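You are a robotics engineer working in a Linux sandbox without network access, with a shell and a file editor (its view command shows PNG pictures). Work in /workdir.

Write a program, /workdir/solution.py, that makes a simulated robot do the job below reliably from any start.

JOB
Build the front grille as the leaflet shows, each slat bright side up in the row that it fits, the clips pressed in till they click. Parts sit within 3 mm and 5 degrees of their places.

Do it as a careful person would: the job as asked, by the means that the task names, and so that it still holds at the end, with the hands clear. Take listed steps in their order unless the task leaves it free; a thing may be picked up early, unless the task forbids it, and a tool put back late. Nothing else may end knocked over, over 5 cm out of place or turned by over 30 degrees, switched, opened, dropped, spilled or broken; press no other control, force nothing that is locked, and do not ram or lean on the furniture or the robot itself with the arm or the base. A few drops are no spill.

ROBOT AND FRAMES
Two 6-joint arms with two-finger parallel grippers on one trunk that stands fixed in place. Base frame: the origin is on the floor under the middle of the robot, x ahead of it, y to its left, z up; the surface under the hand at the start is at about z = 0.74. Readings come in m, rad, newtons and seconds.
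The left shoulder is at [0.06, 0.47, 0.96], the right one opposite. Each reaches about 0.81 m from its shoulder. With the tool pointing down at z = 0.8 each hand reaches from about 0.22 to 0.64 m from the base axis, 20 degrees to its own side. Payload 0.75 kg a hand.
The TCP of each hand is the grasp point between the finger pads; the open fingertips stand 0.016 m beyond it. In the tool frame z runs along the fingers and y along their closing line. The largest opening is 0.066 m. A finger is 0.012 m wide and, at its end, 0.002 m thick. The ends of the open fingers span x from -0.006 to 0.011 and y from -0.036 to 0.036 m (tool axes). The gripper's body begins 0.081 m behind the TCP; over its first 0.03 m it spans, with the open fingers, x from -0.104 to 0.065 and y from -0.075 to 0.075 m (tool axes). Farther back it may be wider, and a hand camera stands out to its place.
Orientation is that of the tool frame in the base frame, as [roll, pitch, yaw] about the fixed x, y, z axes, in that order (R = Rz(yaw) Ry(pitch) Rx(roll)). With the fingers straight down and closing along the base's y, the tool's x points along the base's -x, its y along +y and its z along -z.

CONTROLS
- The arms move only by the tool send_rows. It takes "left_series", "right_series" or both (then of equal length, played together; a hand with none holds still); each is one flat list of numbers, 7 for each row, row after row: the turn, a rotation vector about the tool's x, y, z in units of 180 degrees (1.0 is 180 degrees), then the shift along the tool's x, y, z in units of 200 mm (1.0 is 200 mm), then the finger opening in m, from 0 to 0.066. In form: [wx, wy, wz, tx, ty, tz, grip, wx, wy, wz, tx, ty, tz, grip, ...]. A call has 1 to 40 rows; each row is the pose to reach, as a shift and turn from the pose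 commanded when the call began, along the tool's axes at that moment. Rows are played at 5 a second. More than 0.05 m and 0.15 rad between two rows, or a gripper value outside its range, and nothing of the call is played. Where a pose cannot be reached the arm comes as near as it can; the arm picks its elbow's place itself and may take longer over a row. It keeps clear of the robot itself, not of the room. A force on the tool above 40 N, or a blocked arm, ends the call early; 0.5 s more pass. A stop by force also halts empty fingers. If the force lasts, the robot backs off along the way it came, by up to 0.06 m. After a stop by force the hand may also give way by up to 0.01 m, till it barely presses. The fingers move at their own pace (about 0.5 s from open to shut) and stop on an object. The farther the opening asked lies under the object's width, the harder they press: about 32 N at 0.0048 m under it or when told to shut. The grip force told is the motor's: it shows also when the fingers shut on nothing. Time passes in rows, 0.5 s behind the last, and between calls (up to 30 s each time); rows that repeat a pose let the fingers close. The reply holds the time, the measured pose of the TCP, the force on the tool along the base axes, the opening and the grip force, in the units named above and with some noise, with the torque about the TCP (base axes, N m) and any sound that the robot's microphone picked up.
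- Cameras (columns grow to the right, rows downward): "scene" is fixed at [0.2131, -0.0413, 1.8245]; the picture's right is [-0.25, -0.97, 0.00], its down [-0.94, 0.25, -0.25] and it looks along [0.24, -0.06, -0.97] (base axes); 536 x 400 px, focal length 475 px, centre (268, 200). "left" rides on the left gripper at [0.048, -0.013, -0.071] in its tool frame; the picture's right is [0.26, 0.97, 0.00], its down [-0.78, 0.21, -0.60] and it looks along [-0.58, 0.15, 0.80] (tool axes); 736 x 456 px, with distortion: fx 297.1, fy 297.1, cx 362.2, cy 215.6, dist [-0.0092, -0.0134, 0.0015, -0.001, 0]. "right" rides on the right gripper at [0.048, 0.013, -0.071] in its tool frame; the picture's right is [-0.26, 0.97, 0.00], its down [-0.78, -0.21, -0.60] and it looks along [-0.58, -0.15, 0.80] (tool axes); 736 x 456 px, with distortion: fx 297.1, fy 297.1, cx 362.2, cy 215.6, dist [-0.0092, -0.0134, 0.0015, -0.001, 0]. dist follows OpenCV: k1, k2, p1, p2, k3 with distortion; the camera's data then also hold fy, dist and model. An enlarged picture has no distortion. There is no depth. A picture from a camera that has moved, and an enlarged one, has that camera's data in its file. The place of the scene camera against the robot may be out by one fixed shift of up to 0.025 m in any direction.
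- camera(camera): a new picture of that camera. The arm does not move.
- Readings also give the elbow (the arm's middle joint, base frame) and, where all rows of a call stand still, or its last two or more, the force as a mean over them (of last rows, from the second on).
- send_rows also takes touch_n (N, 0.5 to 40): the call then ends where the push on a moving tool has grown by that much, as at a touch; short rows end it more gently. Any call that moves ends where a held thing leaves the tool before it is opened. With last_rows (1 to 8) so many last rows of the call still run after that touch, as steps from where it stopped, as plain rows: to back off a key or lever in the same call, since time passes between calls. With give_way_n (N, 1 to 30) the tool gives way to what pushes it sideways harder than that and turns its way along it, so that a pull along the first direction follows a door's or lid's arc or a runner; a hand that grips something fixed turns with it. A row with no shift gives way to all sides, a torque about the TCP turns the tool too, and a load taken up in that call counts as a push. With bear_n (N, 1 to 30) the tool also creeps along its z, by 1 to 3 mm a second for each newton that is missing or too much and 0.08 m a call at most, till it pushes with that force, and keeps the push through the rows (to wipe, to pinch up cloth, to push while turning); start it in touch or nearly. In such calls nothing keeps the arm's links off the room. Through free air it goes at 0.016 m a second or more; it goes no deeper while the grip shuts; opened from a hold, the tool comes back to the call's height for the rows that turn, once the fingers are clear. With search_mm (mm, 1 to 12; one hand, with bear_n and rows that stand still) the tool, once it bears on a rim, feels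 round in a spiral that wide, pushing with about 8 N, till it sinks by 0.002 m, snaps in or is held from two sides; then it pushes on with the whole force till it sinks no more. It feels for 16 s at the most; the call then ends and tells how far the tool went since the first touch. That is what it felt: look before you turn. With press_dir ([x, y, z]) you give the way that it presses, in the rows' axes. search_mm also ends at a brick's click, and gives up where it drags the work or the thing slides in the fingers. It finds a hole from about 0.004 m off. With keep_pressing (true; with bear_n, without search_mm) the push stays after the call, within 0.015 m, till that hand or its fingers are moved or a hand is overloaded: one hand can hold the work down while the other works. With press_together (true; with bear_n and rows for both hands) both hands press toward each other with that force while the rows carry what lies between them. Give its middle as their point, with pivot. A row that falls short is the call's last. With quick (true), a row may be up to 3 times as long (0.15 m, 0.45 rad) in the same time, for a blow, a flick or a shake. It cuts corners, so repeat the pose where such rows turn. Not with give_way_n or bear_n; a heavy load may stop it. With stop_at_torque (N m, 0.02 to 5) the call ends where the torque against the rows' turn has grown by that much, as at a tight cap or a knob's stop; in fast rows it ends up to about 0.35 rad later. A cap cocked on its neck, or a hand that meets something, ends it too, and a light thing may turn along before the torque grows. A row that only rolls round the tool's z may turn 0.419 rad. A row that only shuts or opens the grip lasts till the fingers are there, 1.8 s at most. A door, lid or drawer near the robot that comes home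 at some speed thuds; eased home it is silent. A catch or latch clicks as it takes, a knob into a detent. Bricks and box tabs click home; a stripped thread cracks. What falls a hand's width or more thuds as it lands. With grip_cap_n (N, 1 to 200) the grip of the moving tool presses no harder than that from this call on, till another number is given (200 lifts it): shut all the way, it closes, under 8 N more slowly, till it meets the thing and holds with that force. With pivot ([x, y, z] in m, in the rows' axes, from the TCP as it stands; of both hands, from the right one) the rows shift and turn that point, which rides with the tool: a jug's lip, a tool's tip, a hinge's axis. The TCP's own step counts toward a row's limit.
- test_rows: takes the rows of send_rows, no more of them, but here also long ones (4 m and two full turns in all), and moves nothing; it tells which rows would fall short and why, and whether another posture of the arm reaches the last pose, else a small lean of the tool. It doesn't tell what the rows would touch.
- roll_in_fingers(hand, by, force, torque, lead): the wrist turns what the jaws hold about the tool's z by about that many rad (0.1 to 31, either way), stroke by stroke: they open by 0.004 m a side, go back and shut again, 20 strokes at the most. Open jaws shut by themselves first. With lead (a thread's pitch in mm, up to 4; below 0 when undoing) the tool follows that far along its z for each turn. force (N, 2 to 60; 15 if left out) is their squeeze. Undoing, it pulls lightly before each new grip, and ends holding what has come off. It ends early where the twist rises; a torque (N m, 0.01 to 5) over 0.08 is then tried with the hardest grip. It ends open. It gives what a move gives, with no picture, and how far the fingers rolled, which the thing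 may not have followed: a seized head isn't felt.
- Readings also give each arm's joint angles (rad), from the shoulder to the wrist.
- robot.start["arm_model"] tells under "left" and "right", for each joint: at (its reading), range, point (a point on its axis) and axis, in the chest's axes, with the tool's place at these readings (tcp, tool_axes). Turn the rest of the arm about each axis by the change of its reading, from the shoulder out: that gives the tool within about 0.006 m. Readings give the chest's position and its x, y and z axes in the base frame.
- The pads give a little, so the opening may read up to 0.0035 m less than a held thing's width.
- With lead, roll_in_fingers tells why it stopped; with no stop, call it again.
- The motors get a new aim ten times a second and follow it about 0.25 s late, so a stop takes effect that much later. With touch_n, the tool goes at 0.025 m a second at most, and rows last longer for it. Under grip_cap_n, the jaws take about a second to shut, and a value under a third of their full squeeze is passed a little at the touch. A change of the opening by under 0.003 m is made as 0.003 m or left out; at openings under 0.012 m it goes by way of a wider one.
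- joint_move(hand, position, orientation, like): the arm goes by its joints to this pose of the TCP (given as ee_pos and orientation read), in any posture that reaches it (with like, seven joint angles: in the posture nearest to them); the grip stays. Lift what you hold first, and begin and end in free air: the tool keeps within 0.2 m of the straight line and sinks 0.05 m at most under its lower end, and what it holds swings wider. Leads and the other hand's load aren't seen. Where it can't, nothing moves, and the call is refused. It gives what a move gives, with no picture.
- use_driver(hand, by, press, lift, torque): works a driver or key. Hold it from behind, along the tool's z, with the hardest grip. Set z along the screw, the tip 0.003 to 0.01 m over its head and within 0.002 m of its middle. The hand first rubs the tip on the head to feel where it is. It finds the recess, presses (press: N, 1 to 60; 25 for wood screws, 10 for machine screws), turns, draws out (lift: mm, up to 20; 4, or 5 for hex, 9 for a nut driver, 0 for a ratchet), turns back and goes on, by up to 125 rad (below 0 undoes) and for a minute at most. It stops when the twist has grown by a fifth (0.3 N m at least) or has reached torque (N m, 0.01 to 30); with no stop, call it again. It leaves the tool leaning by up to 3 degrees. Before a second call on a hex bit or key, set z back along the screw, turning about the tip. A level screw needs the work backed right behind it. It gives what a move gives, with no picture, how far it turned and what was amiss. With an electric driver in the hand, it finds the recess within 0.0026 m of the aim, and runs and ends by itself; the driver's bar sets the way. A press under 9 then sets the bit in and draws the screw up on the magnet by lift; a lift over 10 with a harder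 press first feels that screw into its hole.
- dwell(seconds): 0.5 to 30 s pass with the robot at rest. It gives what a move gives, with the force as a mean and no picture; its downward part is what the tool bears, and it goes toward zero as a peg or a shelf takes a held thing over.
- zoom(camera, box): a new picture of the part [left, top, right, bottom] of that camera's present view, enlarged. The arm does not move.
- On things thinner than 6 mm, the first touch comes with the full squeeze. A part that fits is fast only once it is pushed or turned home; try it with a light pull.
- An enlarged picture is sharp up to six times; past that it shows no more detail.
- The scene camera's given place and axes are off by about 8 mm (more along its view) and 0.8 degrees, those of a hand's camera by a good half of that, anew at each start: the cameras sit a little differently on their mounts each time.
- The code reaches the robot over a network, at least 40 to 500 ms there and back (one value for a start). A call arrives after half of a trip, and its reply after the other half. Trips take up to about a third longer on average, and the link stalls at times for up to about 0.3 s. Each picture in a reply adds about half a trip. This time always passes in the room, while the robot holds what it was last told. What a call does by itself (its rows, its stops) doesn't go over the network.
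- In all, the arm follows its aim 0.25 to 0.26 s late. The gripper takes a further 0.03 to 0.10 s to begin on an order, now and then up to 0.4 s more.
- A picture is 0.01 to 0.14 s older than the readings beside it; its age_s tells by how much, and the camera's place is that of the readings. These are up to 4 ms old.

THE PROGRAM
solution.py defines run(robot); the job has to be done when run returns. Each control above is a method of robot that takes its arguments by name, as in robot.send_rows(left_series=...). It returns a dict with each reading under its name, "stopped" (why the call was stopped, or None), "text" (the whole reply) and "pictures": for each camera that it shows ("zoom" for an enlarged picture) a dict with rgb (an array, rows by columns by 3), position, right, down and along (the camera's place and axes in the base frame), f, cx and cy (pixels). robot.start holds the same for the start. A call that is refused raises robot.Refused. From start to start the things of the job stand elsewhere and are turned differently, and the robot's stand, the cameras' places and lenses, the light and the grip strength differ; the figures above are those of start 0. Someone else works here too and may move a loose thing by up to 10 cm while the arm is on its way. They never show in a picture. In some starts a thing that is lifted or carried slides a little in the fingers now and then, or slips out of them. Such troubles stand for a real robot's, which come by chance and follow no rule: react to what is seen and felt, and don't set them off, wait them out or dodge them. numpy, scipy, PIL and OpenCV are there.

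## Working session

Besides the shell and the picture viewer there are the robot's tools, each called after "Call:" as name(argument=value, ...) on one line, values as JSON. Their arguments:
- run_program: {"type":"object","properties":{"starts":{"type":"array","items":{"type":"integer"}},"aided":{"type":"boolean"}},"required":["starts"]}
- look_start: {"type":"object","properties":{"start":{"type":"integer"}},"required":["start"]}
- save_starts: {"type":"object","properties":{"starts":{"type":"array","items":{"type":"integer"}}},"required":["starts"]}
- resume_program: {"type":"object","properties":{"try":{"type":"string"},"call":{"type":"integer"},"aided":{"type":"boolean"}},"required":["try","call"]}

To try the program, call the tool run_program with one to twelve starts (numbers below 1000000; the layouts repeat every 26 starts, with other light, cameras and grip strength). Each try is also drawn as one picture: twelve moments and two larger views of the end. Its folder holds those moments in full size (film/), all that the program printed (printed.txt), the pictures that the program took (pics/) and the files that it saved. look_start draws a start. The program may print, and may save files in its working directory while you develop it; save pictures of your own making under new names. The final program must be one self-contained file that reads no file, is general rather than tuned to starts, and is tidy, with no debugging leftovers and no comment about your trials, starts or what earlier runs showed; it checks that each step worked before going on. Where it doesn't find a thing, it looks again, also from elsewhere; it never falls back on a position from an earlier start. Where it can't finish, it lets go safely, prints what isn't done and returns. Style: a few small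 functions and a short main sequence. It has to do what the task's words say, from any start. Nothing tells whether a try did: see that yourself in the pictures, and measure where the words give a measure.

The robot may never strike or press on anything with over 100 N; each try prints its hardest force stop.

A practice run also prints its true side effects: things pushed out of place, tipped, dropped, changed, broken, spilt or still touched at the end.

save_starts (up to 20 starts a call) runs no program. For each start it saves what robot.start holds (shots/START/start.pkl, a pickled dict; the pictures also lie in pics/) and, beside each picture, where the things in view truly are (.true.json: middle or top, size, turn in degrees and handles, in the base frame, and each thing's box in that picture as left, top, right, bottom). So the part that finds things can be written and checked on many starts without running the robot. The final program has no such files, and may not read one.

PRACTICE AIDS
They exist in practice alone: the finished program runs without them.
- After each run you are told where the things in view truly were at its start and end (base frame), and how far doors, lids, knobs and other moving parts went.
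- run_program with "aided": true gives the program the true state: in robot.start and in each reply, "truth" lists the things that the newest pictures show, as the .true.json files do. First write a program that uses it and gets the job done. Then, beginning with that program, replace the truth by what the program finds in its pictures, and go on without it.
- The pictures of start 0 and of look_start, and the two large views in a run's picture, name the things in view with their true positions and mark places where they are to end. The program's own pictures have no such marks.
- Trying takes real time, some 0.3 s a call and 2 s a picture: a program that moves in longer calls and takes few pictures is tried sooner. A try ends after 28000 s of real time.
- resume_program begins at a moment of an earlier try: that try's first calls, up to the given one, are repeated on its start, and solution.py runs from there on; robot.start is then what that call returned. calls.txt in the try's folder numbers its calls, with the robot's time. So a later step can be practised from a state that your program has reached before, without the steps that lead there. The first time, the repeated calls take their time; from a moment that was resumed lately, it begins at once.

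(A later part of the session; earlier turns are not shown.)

```bash
cd /workdir && cat src/a_geometry.py src/b_view.py src/c_arm.py
```

```text
"""Builds the front grille: five slats, the surround and four push clips.

The arms calibrate themselves on the frame's honeycomb. Parts are found with the scene
camera, measured with the hand cameras, and looked at again after every step.
Poses are 4x4 matrices; lengths are in metres.
"""
import collections
import copy
import functools
import heapq
import itertools

import cv2
import numpy as np
from numpy.linalg import inv, norm
from scipy.optimize import least_squares
from scipy.spatial import ConvexHull, cKDTree
from scipy.spatial.transform import Rotation

TABLE = 0.74
X, Y, Z = np.eye(3)


class Trouble(Exception):
    """A step did not go as planned."""


# ---------------------------------------------------------------- geometry

def pose(position=(0, 0, 0), turn=(0, 0, 0)):
    T = np.eye(4)
    T[:3, :3] = cv2.Rodrigues(np.array(turn, float))[0]
    T[:3, 3] = position
    return T


def turned(axis, degrees):
    return pose(turn=np.multiply(axis, np.radians(degrees)))


def turn_of(T):
    return cv2.Rodrigues(np.ascontiguousarray(T[:3, :3]))[0].ravel()


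def apply(T, points):
    return np.asarray(points) @ T[:3, :3].T + T[:3, 3]


def stepped(T, step):
    """T shifted by step[:3] and turned about its own origin by step[3:], in world axes."""
    return pose(T[:3, 3] + step[:3], step[3:]) @ pose(-T[:3, 3]) @ T


def step_to(A, B):
    return np.r_[B[:3, 3] - A[:3, 3], turn_of(B @ inv(A))]


def raised(T, height):
    return pose(height * Z) @ T


def unit(vector):
    return vector / norm(vector, axis=-1, keepdims=True)


def axes_along(position, way):
    """The pose whose x axis points that way and whose y axis is level."""
    T, level = pose(position), unit(np.cross(Z, way))
    T[:3, :3] = np.c_[unit(way), level, np.cross(unit(way), level)]
    return T


def yaw_of(T):
    return np.arctan2(T[1, 0], T[0, 0])


def prism(corners, low, high):
    return np.array([[x, y, z] for z in (low, high) for x, y in corners])


def rectangle(half_x, half_y):
    return np.array([[1, 1], [-1, 1], [-1, -1], [1, -1]]) * [half_x, half_y]


def box(low, high):
    return np.array(list(itertools.product(*zip(low, high))), float)


def circle(radius, count=16):
    angles = np.arange(count) * 2 * np.pi / count
    return radius * np.c_[np.cos(angles), np.sin(angles)]


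def along(starts, ends, spacing):
    """Evenly spaced points on segments, and each point's direction."""
    points, ways = [], []
    for a, b in zip(starts, ends):
        count = max(1, round(norm(b - a) / spacing))
        points.append(a + np.outer((np.arange(count) + 0.5) / count, b - a))
        ways.append(np.tile(unit(b - a), (count, 1)))
    return np.vstack(points), np.vstack(ways)


class Body:
    """Convex solids, each given by its corners."""

    def __init__(self, solids):
        self.solids = solids
        hulls = [ConvexHull(corners) for corners in solids]
        self.planes = [np.unique(hull.equations.round(7), axis=0) for hull in hulls]
        edges = [hull.points[sorted(pair)] for hull in hulls for face in hull.simplices
                 for pair in itertools.combinations(face, 2)]
        points = [np.linspace(a, b, 2 + min(20, int(norm(b - a) / 0.006))) for a, b in edges]
        self.points = np.unique(np.vstack(points).round(6), axis=0)
        self.middle = (self.points.min(axis=0) + self.points.max(axis=0)) / 2
        self.radius = norm(self.points - self.middle, axis=1).max()

    def distance(self, points):
        return min((planes[:, :3] @ points.T + planes[:, 3:]).max(axis=0).min() for planes in self.planes)


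def gap(a, A, b, B):
    """How far the body a at the pose A is from b at B; below zero where they overlap."""
    T = inv(B) @ A
    apart = norm(apply(T, a.middle) - b.middle) - a.radius - b.radius
    return apart if apart > 0.03 else min(b.distance(apply(T, a.points)), a.distance(apply(inv(T), b.points)))
# ---------------------------------------------------------------- pictures

AREA = np.array([[0.2, -0.8], [0.8, 0.8]])


def camera_pose(picture):
    u, _, v = np.linalg.svd(np.c_[picture["right"], picture["down"], picture["along"]])
    T = pose(picture["position"])
    T[:3, :3] = u @ v
    return T


class View:
    """A picture with the corrected pose of its camera."""

    def __init__(self, picture, T):
        self.T, self.f = T, picture["f"]
        self.centre = np.array([picture["cx"], picture["cy"]]) - 0.5
        self.dist = picture.get("dist", np.zeros(5))
        self.rgb = cv2.GaussianBlur(picture["rgb"].astype(np.float32), (0, 0), 0.6)
        self.light = self.rgb.mean(axis=2)
        self.warmth = self.rgb[..., 0] - self.rgb[..., 2]

    def project(self, points):
        x, y, z = np.moveaxis(apply(inv(self.T), points), -1, 0)
        z = np.maximum(z, 1e-6)
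        x, y = x / z, y / z
        k1, k2, p1, p2, _ = self.dist
        r2 = np.minimum(x * x + y * y, 3)
        k = 1 + k1 * r2 + k2 * r2 * r2
        bent = [x * k + 2 * p1 * x * y + p2 * (r2 + 2 * x * x),
                y * k + 2 * p2 * x * y + p1 * (r2 + 2 * y * y)]
        return np.stack(bent, axis=-1) * self.f + self.centre

    def sample(self, image, pixels):
        """The image at a two-dimensional array of pixels; NaN outside the picture."""
        pixels = np.clip(pixels, -9, 9999).astype(np.float32)
        return cv2.remap(image, pixels, None, cv2.INTER_LINEAR, borderValue=(np.nan,) * 3)

    def without(self, T, solids, margin, keep=False):
        """A copy in which convex solids at T are blanked out, but for the pixels to keep."""
        mask = np.zeros(self.light.shape, np.uint8)
        for corners in solids:
            points = apply(T, along(*silhouette(self, T, [corners]), 0.002)[0])
            pixels = self.project(points[apply(inv(self.T), points)[:, 2] > 0.004])
            if len(pixels):
                cv2.fillConvexPoly(mask, cv2.convexHull(np.int32(pixels)), 1)
        mask = cv2.dilate(mask, np.ones((2 * margin + 1,) * 2)) > keep
        view = copy.copy(self)
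        view.rgb = np.where(mask[..., None], np.float32(np.nan), self.rgb)
        view.light, view.warmth = view.rgb.mean(axis=2), view.rgb[..., 0] - view.rgb[..., 2]
        return view


def changes(view, earlier):
    """The pixels in which two pictures of a fixed camera differ."""
    ratio = cv2.GaussianBlur(np.log((view.light + 15) / (earlier.light + 15)), (0, 0), 1.5)
    return cv2.dilate(np.uint8(abs(ratio - np.median(ratio)) > 0.2), np.ones((3, 3)))


def usual(view, image):
    """The image's value on the bare table."""
    top = view.sample(np.dstack([image, view.warmth / (view.light + 20)]), view.project(grid(*AREA, TABLE, 0.005)))
    return np.median(top[..., 0][top[..., 1] > 0.12])


def greyness(view):
    """One on metal, paper and black plastic; zero on the table."""
    return np.nan_to_num(np.clip(1.5 - 2 * view.warmth / usual(view, view.warmth), 0, 1))


def blackness(view):
    return np.clip(2.5 - 4 * view.rgb[..., 0] / usual(view, view.rgb[..., 0]), 0, 1)


def yellowness(view):
    return np.nan_to_num(view.warmth / (view.rgb[..., 0] + 20))


def narrow(view, image, width):
    """The image without the things in it that are wider than width."""
    radius = int(width / 2 * view.f / (view.T[2, 3] - TABLE) * abs(view.T[2, 2]))
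    return cv2.morphologyEx(image, cv2.MORPH_TOPHAT, np.ones((2 * radius + 1,) * 2))


def grid(low, high, height, cell):
    xs, ys = np.meshgrid(np.arange(low[0], high[0], cell), np.arange(low[1], high[1], cell))
    return np.dstack([xs, ys, np.full(xs.shape, height)])


def silhouette(view, T, solids):
    """The outlines of convex solids as segments that have the outside on their left."""
    starts, ends = [], []
    for corners in solids:
        seen = apply(inv(view.T) @ T, corners)
        flat = (seen[:, :2] / np.maximum(seen[:, 2:], 0.005)).astype(np.float32)
        hull = cv2.convexHull(flat, returnPoints=False).ravel()
        starts += list(corners[hull])
        ends += list(corners[np.roll(hull, -1)])
    return starts, ends


def find_edges(view, image, points, ways, reach):
    """Where the image rises most steeply outward, near each point of an outline."""
    pixels = view.project(points)
    ahead = unit(view.project(points + 1e-4 * ways) - pixels + 1e-9)
    outward = ahead[:, ::-1] * [1, -1]
    offsets = np.arange(-reach - 1, reach + 1.1, 0.5)
    lines = pixels[:, None] + offsets[:, None] * outward[:, None]
    profile = sum(view.sample(image, lines + k * ahead[:, None]) for k in (-1, 0, 1)) / 3
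    rise = np.nan_to_num(profile[:, 4:] - profile[:, :-4])
    peak = np.clip(rise.argmax(axis=1), 1, rise.shape[1] - 2)
    before, best, after = (rise[np.arange(len(peak)), peak + k] for k in (-1, 0, 1))
    fine = np.clip(0.25 * (after - before) / np.maximum(2 * best - before - after, 1e-6), -0.5, 0.5)
    return pixels + (offsets[peak + 2] + fine)[:, None] * outward, outward, best


def fit_outline(T, views, outline, image_of, spread, reaches, spacing=0.004):
    """Refines the pose T until outline(view, T) lies on the edges in the pictures.

    spread is the uncertainty of T in its own axes. Returns the pose and the share of the
    visible outline that is borne out.
    """
    step, spread = np.zeros(6), np.asarray(spread, float) + 1e-9
    images = [image_of(view) for view in views]

    def at(step):
        return T @ pose(step[:3] * spread[:3], step[3:] * spread[3:])

    def misses(step):
        return np.concatenate([((view.project(apply(at(step), points)) - found) * outward).sum(axis=1)
                               for view, points, found, outward in matches])

    for reach in reaches:
        matches, visible, now = [], 0, at(step)
        for view, image in zip(views, images):
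            points, ways = along(*outline(view, now), spacing)
            seen = np.isfinite(view.sample(image, view.project(apply(now, points))[None])[0])
            found, outward, rise = find_edges(view, image, apply(now, points), ways @ now[:3, :3].T, reach)
            good = seen & (rise > max(4, 0.35 * np.percentile(rise, 90)))
            matches.append((view, points[good], found[good], outward[good]))
            visible += seen.sum()
        step = least_squares(lambda s: np.r_[misses(s), s], step, loss="cauchy",
                             f_scale=max(0.7, reach / 5)).x
    return at(step), (np.abs(misses(step)) < 1.2).sum() / max(visible, 12)


def seen_shift(view, T, solids, image_of):
    """How far, across the line of sight, the solids are seen from T, and the share of their outline found."""
    sight = axes_along(T[:3, 3], T[:3, 3] - view.T[:3, 3])
    solids = [apply(inv(sight) @ T, corners) for corners in solids]
    seen, share = fit_outline(sight, [view], lambda view, T: silhouette(view, T, solids), image_of,
                              [0, 0.002, 0.002, 0, 0, 0], (10, 4, 3, 3), 0.002)
    return (seen - sight)[:3, 3], share


def best_matches(view, image, area, height, cell, polygons, yaws, margin):
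    """The flat poses at which a shape stands out from its surroundings, with scores, best first."""
    def stamp(canvas, T, corner):
        corners = [np.int32(16 * (p @ T[:2, :2].T + T[:2, 3] - corner) / cell) for p in polygons]
        for polygon in corners:
            cv2.fillPoly(canvas, [polygon], 1, shift=4)
        return canvas, cv2.dilate(canvas, np.ones((2 * round(margin / cell) + 1,) * 2))

    top = np.nan_to_num(view.sample(image, view.project(grid(*area, height, cell))))
    radius = int((max(norm(p, axis=1).max() for p in polygons) + margin) / cell) + 2
    best, best_yaw = np.full(top.shape, -1.0), np.zeros(top.shape)
    for yaw in yaws:
        shape, wider = stamp(np.zeros((2 * radius + 1,) * 2, np.uint8), turned(Z, yaw), -radius * cell)
        kernel = shape / shape.sum() - (wider - shape) / (wider - shape).sum()
        score = cv2.filter2D(top, -1, kernel, borderType=cv2.BORDER_CONSTANT)
        best_yaw[score > best], best = yaw, np.maximum(best, score)
    while True:
        row, column = np.unravel_index(best.argmax(), best.shape)
        T = pose([*(area[0] + cell * np.array([column, row])), height]) @ turned(Z, best_yaw[row, column])
        yield best[row, column], T
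        best[stamp(np.zeros(top.shape, np.uint8), T, area[0])[1] > 0] = best[row, column] = -1
# ---------------------------------------------------------------- arms

UPPER_ARM, FOREARM, HAND = np.array([0.05955, 0, 0.3]), 0.3, 0.199744
LOW = np.array([-2.0, -1.7, 0.5, -2.9, 0.25, -2.95])
HIGH = np.array([2.0, 1.2, 2.3, 2.9, 1.9, 2.95])
LEEWAY = np.array([0.1, 0.015, 0.25, 0.08, 0.1, 0.06])
DOWN = turned(Y, 180)
OPEN = 0.066
FINGER = np.array([[15.7, -1.5, 8.3, 2.2], [-10, -10.7, 13.5, 13.3],
                   [-30, -18, 22, 24], [-74, -33, 34, 31]]) / 1000
FINGER_SIDE = np.array([[-1.5, 15.7], [8.3, 15.7], [17.3, -30], [7.8, -30], [2.1, -1.6], [-8.4, -30], [-18.9, -30]]) / 1000


def finger_solids(width):
    """Each finger as convex pieces between its cross-sections (z, x from, x to, thickness)."""
    rings = [[[x, width / 2 + y, z] for x in (near, far) for y in (0, thick)] for z, near, far, thick in FINGER]
    return [np.array(a + b) * [1, side, 1] for a, b in zip(rings, rings[1:]) for side in (1, -1)]


def forward(shoulder, q):
    T = pose(shoulder, q[0] * Z) @ pose(turn=q[1] * Y) @ pose(UPPER_ARM, (q[2] - np.pi / 2) * Y)
    T = T @ pose(FOREARM * X, q[3] * X) @ pose(turn=q[4] * Y) @ pose(turn=q[5] * X)
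    return T @ pose(HAND * X, np.pi / 2 * Y)


def inverse(shoulder, T):
    """Joint angles with the elbow up and the wrist bent down; None if out of reach."""
    x, y, z = T[:3, 3] - HAND * T[:3, 2] - shoulder
    upper, span, kink = norm(UPPER_ARM), norm([x, y, z]), np.arctan2(UPPER_ARM[0], UPPER_ARM[2])
    if not 0.1 < span < upper + FOREARM - 1e-5:
        return None
    lift = np.arccos((upper ** 2 + span ** 2 - FOREARM ** 2) / (2 * upper * span))
    bend = np.arccos((upper ** 2 + FOREARM ** 2 - span ** 2) / (2 * upper * FOREARM))
    q = [np.arctan2(y, x), np.arctan2(np.hypot(x, y), z) - lift - kink, np.pi - bend + kink]
    M = pose(turn=(np.pi / 2 - q[1] - q[2]) * Y) @ pose(turn=-q[0] * Z) @ T
    wrist = [np.arctan2(M[1, 2], -M[2, 2]), np.arccos(M[0, 2]), np.arctan2(M[0, 1], -M[0, 0])]
    return np.array(q + wrist)


class Arm:
    """One arm. Poses are true ones; joint angles are those that the motors read."""

    def __init__(self, robot, side):
        self.robot, self.side = robot, side
        self.shoulder = np.array([0.06, 0.47 if side == "left" else -0.47, 0.96])
        self.base, self.offsets, self.tip = np.eye(4), np.zeros(6), np.eye(4)
        self.clicks = 0
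        self.take(robot.start)
        self.given_mount = inv(self.read) @ camera_pose(robot.start["pictures"][side])
        self.mount = self.given_mount
        self.grip, self.load, self.grasp = OPEN, None, None
        self.way, self.error = np.zeros(6), np.zeros(6)
        self.parked = np.array([1.07 * np.sign(self.shoulder[1]), -0.1, 1.6, 0, 1.5, 0])
        self.aim, self.goal, self.lost = None, self.q, True

    def take(self, reply):
        self.reply = reply
        turn = Rotation.from_euler("xyz", reply[self.side + "_orientation"]).as_rotvec()
        self.read = pose(reply[self.side + "_ee_pos"], turn)
        self.q = inverse(self.shoulder, self.read)
        self.width = reply[self.side + "_grip_width"]
        self.clicks += "snap" in str(reply.get("heard"))

    def tool(self, q=None):
        return self.base @ forward(self.shoulder, (self.q if q is None else q) + self.offsets) @ self.tip

    def solve(self, T, leeway=0):
        q = inverse(self.shoulder, inv(self.base) @ T @ inv(self.tip))
        if q is None:
            return None
        q = q - self.offsets
        return q if (q > LOW - leeway).all() and (q < HIGH + leeway).all() else None

    def command(self, q):
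        """The pose to command so that sag and friction leave the joints at q."""
        reach = norm((forward(self.shoulder, q)[:3, 3] - self.shoulder)[:2])
        sag = np.array([0, 0.038, 0.019, 0, 0.004, 0]) * reach
        friction = np.array([0.005, 0.026 * reach, 0.007, 0.002, 0.003, 0.004])
        return forward(self.shoulder, q - sag + friction * self.way - self.error)

    def jump(self, q):
        """Goes to q by the joints, which also makes the commanded pose known."""
        self.way, self.error = np.zeros(6), np.zeros(6)
        aim, mirror = self.command(q), -1 if self.side == "left" else 1
        self.take(self.robot.joint_move(
            hand=self.side, position=aim[:3, 3].tolist(),
            orientation=Rotation.from_matrix(aim[:3, :3]).as_euler("xyz").tolist(),
            like=(np.insert(q, 2, 0) * [mirror, 1, 1, 1, mirror, 1, mirror]).tolist()))
        self.aim, self.goal, self.lost = aim, q, False

    def send(self, aims, **options):
        """Plays commanded poses; tells whether all of them were played."""
        rows, last = [], self.aim
        for aim in aims:
            step = step_to(last, aim)
            count = int(max(norm(step[:3]) / 0.048, norm(step[3:]) / 0.145)) + 1
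            rows += [stepped(last, step * (k + 1) / count) for k in range(count)]
            last = aim
        for first in range(0, len(rows), 40):
            moves = [inv(self.aim) @ row for row in rows[first:first + 40]]
            series = [[*turn_of(move) / np.pi, *move[:3, 3] / 0.2, self.grip] for move in moves]
            self.take(self.robot.send_rows(**{self.side + "_series": np.ravel(series).tolist()},
                                           **options))
            self.aim = self.aim @ moves[-1]
            if self.reply["stopped"]:
                self.aim, self.goal, self.lost = self.read, self.q, True
                return False
        return True

    def follow(self, path, rest=None, **options):
        aims = []
        for q in path:
            self.way = np.clip(self.way + (q - self.goal) / 0.002, -1, 1)
            self.goal = q
            aims.append(self.command(q))
        if rest is not None:
            aims.append(aims[-1])
            self.way = rest
        return self.send(aims + [self.command(self.goal)], **options)

    def swing(self, a, b, pace=0.04):
        """Rows of joint angles from a to b that start and end gently."""
        probes = [self.tool(a + (b - a) * t) for t in np.linspace(0, 1, 9)]
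        steps = np.array([step_to(A, B) for A, B in zip(probes, probes[1:])])
        size = np.maximum(norm(steps[:, :3], axis=1), 0.3 * norm(steps[:, 3:], axis=1)).max()
        count = int(8 * size / pace) + 1
        shares = np.cumsum([0.5] + [1] * (count - 1) + [0.5]) / count
        return [a + (b - a) * share for share in shares]

    def line(self, A, B, pace):
        """Rows of joint angles for a straight move; None if part of it is out of reach."""
        step = step_to(A, B)
        count = int(max(norm(step[:3]), 0.2 * norm(step[3:])) / pace) + 1
        path = [self.solve(stepped(A, step * (k + 1) / count), LEEWAY) for k in range(count)]
        return None if any(q is None for q in path) else path

    def slide(self, T, pace=0.006, **options):
        path = self.line(self.tool(self.goal), T, pace)
        if path is None:
            raise Trouble("a straight move is out of reach")
        return self.follow(path, **options)

    def settle(self, T, onward):
        """Comes to rest at T with each joint's friction taken up toward the pose onward."""
        q, beyond = self.solve(T, LEEWAY), self.solve(onward, LEEWAY)
        if q is None or beyond is None:
            raise Trouble("a pose is out of reach")
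        run_up = np.sign(beyond - q) * [0.010, 0.016, 0.012, 0.012, 0.012, 0.016]
        for count in (1, 2, 3):
            self.follow([q - run_up * share for share in (1, 1, 0.7, 0.4, 0.15, 0)], np.clip((beyond - q) / 0.008, -1, 1))
            self.error = self.error + (self.q - q) / count
        LOG('settle', mm(step_to(self.tool(), T)))

    def make_good(self):
        """Takes up what the last move fell short by; returns what is still missing."""
        error = self.error
        for _ in range(3):
            miss = step_to(self.tool(), self.tool(self.goal))[:3]
            if norm(miss) < 0.0012:
                break
            self.error = self.error + 0.7 * (self.q - self.goal)
            self.follow([self.goal])
        self.error = error
        LOG('make good', mm(miss), mm(step_to(self.tool(), self.tool(self.goal))[:3]))
        return norm(step_to(self.tool(), self.tool(self.goal))[:3])

    def rest(self):
        self.send([self.aim] * 2)

    def set_grip(self, width, **options):
        self.grip = width
        return self.send([self.aim] * 2, **options)

    def look(self, window=None):
        if window is None:
            picture = self.robot.camera(camera=self.side)["pictures"][self.side]
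        else:
            picture = self.robot.zoom(camera=self.side, box=list(window))["pictures"]["zoom"]
        view = View(picture, self.tool() @ self.mount)
        view.q, view.width = self.q, self.width
        return view

    def unfingered(self, view):
        return view.without(view.T @ inv(self.mount), finger_solids(view.width), 5)
```

```bash
cd /workdir && cat src/d_calibrate.py src/e_parts.py
```

```text
# ---------------------------------------------------------------- calibration

FRAME_OUTLINE = np.array([[191.5, 99.5], [-191.5, 99.5], [-148, -99.5], [148, -99.5]]) / 1000
FRAME_HEIGHT, FLOOR = 0.029, 0.004
CELL = np.array([0.009715, 0.00865])
FIRST_CELL = -CELL / [2, 3]
GAZE = pose(turn=-0.26 * Y)


def frame_edges(view, T):
    return silhouette(view, T, [prism(FRAME_OUTLINE, 0, FRAME_HEIGHT)])


def nearest_cell(points):
    """The honeycomb's lattice vectors nearest to the given ones."""
    row = np.round(points[..., 1] / CELL[1])
    column = np.round(points[..., 0] / CELL[0] - row / 2) + row / 2
    return np.stack([column, row], axis=-1) * CELL


def find_cells(view, frame, threshold):
    """The middles of the honeycomb's cells in the frame's axes, as the view's pose has them."""
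    pixel, half, corner = 0.0005, 12, np.array([-0.2, -0.12])
    patch = grid([-half * pixel] * 2, [(half + 0.5) * pixel] * 2, 0, pixel)[..., :2]
    sides = np.abs((patch - nearest_cell(patch)) @ circle(1, 6).T).max(axis=2)
    cell = cv2.GaussianBlur(np.float32(np.clip((sides - 0.0039) / pixel, 0, 1)), (0, 0), 1.2)
    floor = view.sample(np.log(view.light + 8), view.project(apply(frame, grid(corner, -corner, FLOOR, pixel))))
    score = cv2.matchTemplate(cv2.GaussianBlur(np.nan_to_num(floor), (0, 0), 0.7), cell, cv2.TM_CCOEFF_NORMED)
    peaks = (score == cv2.dilate(score, np.ones((11, 11)))) & (score > threshold) & (score < 0.999)
    v, u = np.array(np.nonzero(peaks[1:-1, 1:-1])) + 1
    before, after = np.c_[score[v, u - 1], score[v - 1, u]], np.c_[score[v, u + 1], score[v + 1, u]]
    fine = 0.5 * (after - before) / (2 * score[v, u, None] - before - after + 1e-9)
    return corner + (np.c_[u, v] + fine + half) * pixel


def link_cells(cells):
    """The largest patch of neighbouring cells, and where each lies in an exact lattice."""
    steps = nearest_cell(circle(CELL[0], 6))
    gaps, neighbours = cKDTree(cells).query(cells[:, None] + steps)
    best, left = {}, set(range(len(cells)))
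    while len(left) > len(best):
        queue = [left.pop()]
        patch = {queue[0]: np.zeros(2)}
        for i in queue:
            for step, gap, j in zip(steps, gaps[i], neighbours[i]):
                if gap < 0.0022 and j in left:
                    left.remove(j)
                    queue.append(j)
                    patch[j] = patch[i] + step
        best = max(best, patch, key=len)
    seen, exact = cells[list(best)], np.array(list(best.values()))
    return seen, exact + nearest_cell((seen - exact).mean(axis=0) - FIRST_CELL) + FIRST_CELL


def aim_by_honeycomb(view, frame):
    """Corrects the view's pose, up to whole cells; tells whether that worked."""
    def on_floor(cells):
        return apply(frame, np.insert(cells, 2, FLOOR, axis=1))

    def misses(step):
        view.T = stepped(start, step)
        return (view.project(on_floor(exact)) - pixels).ravel()

    for threshold in (0.45, 0.65, 0.7):
        cells = find_cells(view, frame, threshold)
        if len(cells) < 50:
            return False
        seen, exact = link_cells(cells)
        start, pixels = view.T, view.project(on_floor(seen))
        step = least_squares(misses, np.zeros(6), loss="soft_l1", f_scale=0.3, x_scale=0.01).x
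        miss = np.median(np.abs(misses(step)))
    return len(seen) >= 50 and miss < 0.15


def fit_arm(arm, views, level_weight):
    """Fits the joint offsets, the base and the camera's mount to the measured camera poses."""
    spread = np.r_[[0.1] * 6, 0.03, 0.03, 0.01, 0.02, 0.02, 0.04, [0.02] * 6]
    weights = np.r_[level_weight, level_weight, 1, 0.25, 0.25, 0.25] / 0.0002

    def misses(x):
        offsets, base, step = (x * spread).reshape(3, 6)
        arm.offsets, arm.mount = offsets, stepped(arm.given_mount, step)
        arm.base = stepped(pose(arm.shoulder), base) @ pose(-arm.shoulder)
        return np.array([step_to(arm.tool(view.q) @ arm.mount, view.T) * weights for view in views])

    x = least_squares(lambda x: np.r_[misses(x).ravel(), x], np.zeros(18), loss="soft_l1", f_scale=2).x
    return np.abs(misses(x)).max(axis=1)


def finger_edges(view, _):
    """The straight edges of both fingertips that the hand's camera sees against the table."""
    corners = np.array([[7.5, 0, 15.7], [-1.5, 0, 15.7], [-17.8, 4.5, -30], [13.5, 13.25, -10], [8.3, 2.1, 15.7]])
    a = corners / 1000 + (view.width / 2 - 0.0001) * Y
    b = a * [1, -1, 1]
    return [*a[[1, 2, 4]], *b[[0, 1, 3]]], [*a[[0, 1, 3]], *b[[1, 2, 4]]]


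def viewpoints(arm, frame, count, rng):
    """Well spread arm postures from which the hand's camera sees the honeycomb."""
    postures = []
    for _ in range(1500):
        tilt, spin = rng.uniform(-0.65, 0.65, 2), rng.uniform(-np.pi, np.pi)
        middle = apply(frame, [rng.uniform(-0.05, 0.05), 0, 0])
        gaze = pose(middle, [*tilt, 0]) @ pose(rng.uniform(0.2, 0.28) * Z, spin * Z) @ DOWN
        T = gaze @ inv(GAZE) @ pose(-arm.mount[:3, 3])
        q = arm.solve(T)
        if q is not None and norm(tilt) < 0.65 and abs(q[5]) < 2.4 and 0.29 < T[0, 3] < 0.55 and T[2, 3] > TABLE + 0.11:
            postures.append(q)
    if len(postures) < count:
        raise Trouble(f"the {arm.side} hand cannot look at the frame")
    postures = np.array(postures)
    scaled = postures / postures.std(axis=0)
    chosen = [0]
    while len(chosen) < count:
        chosen.append(cKDTree(scaled[chosen]).query(scaled)[0].argmax())
    return sorted(postures[chosen], key=lambda q: q[5])


def count_cells(arm, views, frame):
    """Shifts the views by whole cells till they agree with each other and with the frame's outline."""
    def contrast(shift):
        T, total = pose(frame[:3, :2] @ shift) @ frame, 0
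        for view, (points, ways) in zip(views, outlines):
            rise = find_edges(view, view.light, apply(T, points), ways @ T[:3, :3].T, 1)[2]
            total += np.clip(rise - 15, 0, 25).sum()
        return total

    misses = [step_to(view.T, arm.tool(view.q) @ arm.mount)[:3] @ frame[:3, :2] for view in views]
    for view, miss in zip(views, misses):
        view.T = pose(frame[:3, :2] @ nearest_cell(miss - misses[0] + nearest_cell(misses[0]))) @ view.T
    outlines = [along(*frame_edges(view, frame), 0.01) for view in views]
    shifts = np.unique(nearest_cell(grid([-0.06] * 2, [0.06] * 2, 0, 0.004)).reshape(-1, 2), axis=0)
    shift = max(shifts, key=contrast)
    for view in views:
        view.T = pose(-frame[:3, :2] @ shift) @ view.T


def watch_honeycomb(bench, arm, frame):
    """Views of the honeycomb from many postures, each with its camera's pose worked out."""
    views = []
    for q in viewpoints(arm, frame, 11, np.random.default_rng(0)):
        bench.travel(arm, q)
        arm.rest()
        view = arm.look()
        if aim_by_honeycomb(view, frame):
            views.append(view)
    return views


def calibrate(arm, views, frame):
    """Makes the true pose of the arm's camera known against the frame."""
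    fit_arm(arm, views, 0)
    views = [arm.unfingered(view) for view in views]
    count_cells(arm, views, frame)
    misses = fit_arm(arm, views, 1)
    LOG('calibrated', arm.side, len(views), misses.round(1))
    return np.median(misses) < 4


def find_fingers(bench, arm):
    """Makes the fingers' true place known against the hand's camera."""
    spot = pose([0.42, 1.3 * arm.shoulder[1], TABLE + 0.14]) @ DOWN
    bench.travel(arm, arm.solve(spot))
    views = []
    for width in (0.04, OPEN):
        arm.set_grip(width)
        views.append(arm.look((184, 90, 552, 318)))
        views[-1].T = arm.mount
    fingers, share = fit_outline(np.eye(4), views, finger_edges, lambda view: view.light,
                                 [0.001] * 3 + [0.004, 0.004, 0.05], (20, 8, 3, 3), 0.001)
    LOG('fingers', round(share, 2), mm(step_to(np.eye(4), fingers)))
    if share > 0.5:
        arm.tip, arm.mount = fingers, inv(fingers) @ arm.mount
# ---------------------------------------------------------------- finding things

SLAT_LENGTHS = [0.330, 0.318, 0.306, 0.294, 0.282]
SURROUND_OUTER = np.array([[186, 95], [-186, 95], [-145, -95], [145, -95]]) / 1000
SURROUND_INNER = np.array([[155, 75], [-155, 75], [-123, -75], [123, -75]]) / 1000
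SURROUND_HEIGHT = 0.015
RAILS = [np.r_[SURROUND_OUTER[[k - 1, k]], SURROUND_INNER[[k, k - 1]]] for k in range(4)]
SURROUND_SOLIDS = [prism(rail, 0, SURROUND_HEIGHT) for rail in RAILS]
CLIP_SOLIDS = [prism(circle(0.0087), 0, 0.0098), prism(circle(0.0031, 8), -0.026, 0)]
POSTS = 0.055 * np.outer([-1.5, -0.5, 0.5, 1.5], X)
STAND_SOLIDS = [prism(rectangle(0.103, 0.024), 0, 0.003)] + [prism(rectangle(0.0083, 0.0083), 0, 0.034) + p for p in POSTS]
REST_BARS = [rectangle(0.007, 0.095) + [x, 0] for x in (-0.085, 0.085)]
LEAFLET_SOLID = np.array([[x, y, z] for x, z in ((0, 0), (0.193, 0), (0.085, 0.275)) for y in (-0.21, 0.21)])


def spot(view, image, height, cell, polygons, yaws, area=AREA):
    """The score and the pose on the table of the best match for a shape at this height."""
    score, T = next(best_matches(view, image, area, TABLE + height, cell, polygons, yaws, 0.012))
    return score, raised(T, -height)


def spot_frame(view, spread):
    _, T = spot(view, greyness(view), FRAME_HEIGHT / 2, 0.004, [FRAME_OUTLINE], range(0, 360, 3))
    return fit_outline(T, [view], frame_edges, lambda view: view.warmth + view.light / 2, spread, (14, 6, 3, 3))


def fit_stand(views, T, reach):
    return fit_outline(T, views, lambda view, T: silhouette(view, T, STAND_SOLIDS), lambda view: -view.warmth,
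                       [0.003, 0.003, 0, 0, 0, 0.03], (reach, 3, 2), 0.002)[0]


def spot_stand(view):
    image = np.clip(4 * yellowness(view) - 1.6, 0, 1)
    score, T = spot(view, image, 0.005, 0.002, [STAND_SOLIDS[0][:4, :2]], range(0, 180, 3))
    return score, fit_stand([view], T, 5)


def spot_rest(view):
    image = np.clip(np.nan_to_num(view.warmth) / usual(view, view.warmth) - 1, 0, 0.3) / 0.3
    return spot(view, image * (yellowness(view) < 0.55), 0.012, 0.002, REST_BARS, range(0, 180, 3))


def spot_leaflet(view, frame):
    """The leaflet's front edge beyond the frame, with table before it and paper behind it."""
    pale = np.clip(1.6 - 2 * yellowness(view) / usual(view, yellowness(view)), 0, 1)
    image, options = pale - narrow(view, pale, 0.05), []
    for yaw in range(-40, 41, 2):
        spots = apply(pose([0.72, 0, TABLE]) @ turned(Z, yaw), grid([-0.3, -0.7], [0.3, 0.7], 0, 0.004))
        strips = cv2.blur(np.nan_to_num(view.sample(image, view.project(spots))), (5, 105))
        rise = np.roll(strips, -3, axis=1) - np.roll(strips, 3, axis=1)
        score = (rise - spots[..., 0] + 0.7) * (abs(spots[..., :2] - [0.74, frame[1, 3]]) < [0.12, 0.25]).all(axis=2)
        options.append((score.max(), pose(spots.reshape(-1, 3)[score.argmax()]) @ turned(Z, yaw)))
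    return max(options, key=lambda option: option[0])


def spot_surround(view):
    return spot(view, narrow(view, greyness(view), 0.07), SURROUND_HEIGHT, 0.004, RAILS, range(0, 360, 3))


def spot_slats(view, area=AREA):
    """Rough poses and lengths of the grey bars in a view."""
    image, steps, found = narrow(view, greyness(view), 0.05), np.arange(-0.25, 0.25, 0.001), []
    for score, T in best_matches(view, image, area, TABLE + 0.024, 0.002, [rectangle(0.13, 0.004)],
                                 np.arange(0, 180, 1.5), 0.012):
        if score < 0.4:
            return found
        lines = apply(T, np.outer(steps, X) + 0.003 * np.outer([-1, 0, 1], Y)[:, None])
        bare = steps[~(view.sample(image, view.project(lines)).max(axis=0) > 0.5)]
        start, end = bare[bare < 0].max(initial=-1), bare[bare >= 0].min(initial=1)
        if 0.2 < end - start < 0.4:
            found.append((T @ pose((start + end) / 2 * X), end - start))


def spot_clips(view):
    """Rough places of small black things, the likeliest first."""
    image = narrow(view, np.nan_to_num(blackness(view), nan=1), 0.04) * np.isfinite(view.light)
    matches = best_matches(view, image, AREA, TABLE + 0.02, 0.002, [circle(0.007)], [0], 0.014)
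    return [T[:3, 3] for score, T in itertools.islice(matches, 6) if score > 0.45]


def slat_end(views, T, width):
    """The top's end of a bar that runs along T's x axis, and how well it stands out in the views."""
    def mean(x, y, long, wide):
        blurred = cv2.blur(colour, (round(long / cell) | 1, round(wide / cell) | 1))
        return np.roll(blurred, (-round(y / cell), -round(x / cell)), (0, 1))

    cell, best = 0.0004, (0, None)
    for height in np.arange(-0.02, 0.0201, 0.001):
        spots, total = apply(T, grid([0.1, -0.018], [0.2, 0.018], height, cell)), 0
        for view in views:
            colour = view.sample(view.colour, view.project(spots))
            hidden, colour = np.isnan(colour[..., 0]), np.nan_to_num(colour)
            inside = mean(-0.007, 0, 0.01, width - 0.001)
            left, right = (norm(inside - mean(-0.007, side * (width / 2 + 0.0012), 0.01, 0.002), axis=2) for side in (1, -1))
            edge = norm(mean(-0.0008, 0, 0.0012, width - 0.002) - mean(0.0008, 0, 0.0012, width - 0.002), axis=2)
            total += (left * right * edge) ** (1 / 6) * (cv2.dilate(np.uint8(hidden), np.ones((5, 9))) == 0)
        total, spots = total[26:-26, 32:-8] / len(views), spots[26:-26, 32:-8]
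        if total.max() >= best[0]:
            best = total.max(), spots.reshape(-1, 3)[total.argmax()]
    return best


def measure_slat(views, T):
    """The pose and the nominal length of the slat whose top is near T; None if the views show none."""
    def shine(across):
        line = apply(T, np.outer(np.linspace(-0.1, 0.1, 20), X) + across * Y)
        return np.nanmedian([view.sample(view.light, view.project(line)[None]) / usual(view, view.light) for view in views])

    for view in views:
        view.colour = np.dstack([0.4 * view.light, view.warmth])
    found = {width: [slat_end(views, T @ turned(Z, way), width) for way in (180, 0)] for width in (0.01, 0.016)}
    (a, start), (b, end) = found[0.01]
    T, roll, depth = axes_along((start + end) / 2, end - start), 0, 0.007
    LOG('shine', round(shine(0), 2), np.round([[s for s, _ in found[w]] for w in found], 1).ravel())
    if shine(0) < 0.4:
        roll, depth = 180, 0.008
        if sum(score for score, _ in found[0.016]) > a + b - 0.5:
            (a, start), (b, end) = found[0.016]
            T, depth = axes_along((start + end) / 2, end - start), 0.005
            roll = 90 * np.sign(shine(-0.006) - shine(0.006))
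    misses = np.abs(np.array(SLAT_LENGTHS) - 0.0015 - norm(end - start))
    LOG('slat', mm(norm(end - start)), roll, mm(T[2, 3] - TABLE), mm(T[2, 0]))
    if misses.min() < 0.0045 and min(a, b) > 3.5:
        return T @ pose(-depth * Z) @ turned(X, roll), SLAT_LENGTHS[misses.argmin()]


def surround_edges(*_):
    outer, inner = (np.insert(corners, 2, SURROUND_HEIGHT, axis=1) for corners in (SURROUND_OUTER[::-1], SURROUND_INNER))
    return np.r_[outer, inner], np.r_[np.roll(outer, -1, axis=0), np.roll(inner, -1, axis=0)]


def clip_edges(view, T):
    return silhouette(view, T, [CLIP_SOLIDS[0], CLIP_SOLIDS[1] * [1, 1, 0.8] - 0.005 * Z])


def redness(view):
    return view.rgb[..., 0]


def measure_clips(views, near):
    """The poses of the clips around a point, the nearest first."""
    def black(points, radius):
        sizes = [1 + int(2 * radius * view.f / norm(view.T[:3, 3] - near)) for view in views]
        shades = np.nan_to_num([view.sample(cv2.blur(image, (size, size)), view.project(points))
                                for view, image, size in zip(views, images, sizes)])
        return (shades.min(axis=0) + shades.mean(axis=0)) / 2

    def fit(guess, outline, tilt):
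        return fit_outline(guess @ pose(-0.005 * Z), views, outline, redness, [0.003] * 3 + [tilt, tilt, 0], (8, 4, 3, 3), 0.0015)

    images = [np.nan_to_num(blackness(view), nan=0.4) for view in views]
    spots = np.vstack([grid(near[:2] - 0.045, near[:2] + 0.045, TABLE + z, 0.0015) for z in np.arange(0.006, 0.044, 0.002)])
    scores, clips = black(spots, 0.007), []
    while scores.max() > 0.6:
        head = spots.reshape(-1, 3)[scores.argmax()]
        if head[2] > TABLE + 0.028:
            T, share = fit(pose(head), lambda view, T: silhouette(view, T, CLIP_SOLIDS[:1]), 0)
        else:
            lying = [pose(head) @ turned(Z, yaw) @ turned(Y, 80) for yaw in range(0, 360, 5)]
            shanks = np.array([apply(T, np.outer(np.linspace(-0.029, -0.009, 9), Z)) for T in lying])
            T, share = max(fit(lying[black(shanks, 0.002).mean(axis=1).argmax()], clip_edges, 0.15),
                           fit(pose(head) @ DOWN, clip_edges, 0.03), key=lambda option: option[1])
        LOG('clip', round(scores.max(), 2), round(share, 2), mm(T[:3, 3] - [0, 0, TABLE]), T[:3, 2].round(2))
        if share + scores.max() > 1.2:
            clips.append(axes_along(T[:3, 3], -T[:3, 2]) @ turned(Y, -90) if abs(T[2, 2]) < 0.9 else T)
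        scores[norm(spots[..., :2] - head[:2], axis=-1) < 0.016] = 0
    return sorted(clips, key=lambda T: norm(T[:2, 3] - near[:2]))


def measure_held(view, tool, held):
    """Where a clip lies in the fingers, from a side view; None if the view does not show it."""
    def match(image, polygons, cell, yaws):
        return next(best_matches(view, image, np.array([[-0.06] * 2, [0.06] * 2]), 0, cell, polygons, yaws, 0.002))

    low, high = np.percentile(redness(view), (3, 70))
    dark, side = np.clip(1 - 2 * (redness(view) - low) / (high - low), -0.5, 0.5), turned(X, 90)
    view.T = inv(tool @ side) @ view.T
    clear, fingers = match(dark, [FINGER_SIDE], 0.0002, np.arange(-3, 3.1, 0.5))
    view.T = inv(fingers) @ view.T
    dark[np.isnan(view.without(inv(side), finger_solids(0.01), 2).light)] = 0
    head = side @ pose(apply(inv(side) @ held, 0.005 * Z) * [1, 1, 0])
    shapes = [apply(inv(head) @ held, solid)[:, :2] for solid in CLIP_SOLIDS]
    shapes = [shape[ConvexHull(shape).vertices] for shape in shapes]
    rough = np.degrees(yaw_of(match(dark, shapes, 0.0006, range(0, 360, 4))[1]))
    score, seen = match(dark, shapes, 0.0002, rough + np.arange(-4, 4.1, 0.5))
    LOG('held', round(clear, 2), round(score, 2), mm(step_to(inv(side) @ head, seen)[:2]), round(np.degrees(yaw_of(seen))), mm(fingers[:2, 3]))
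    if clear > 0.55 and score > 0.35 and norm(apply(side, seen[:3, 3]) - TIP) < 0.03:
        return side @ seen @ inv(head) @ held
```

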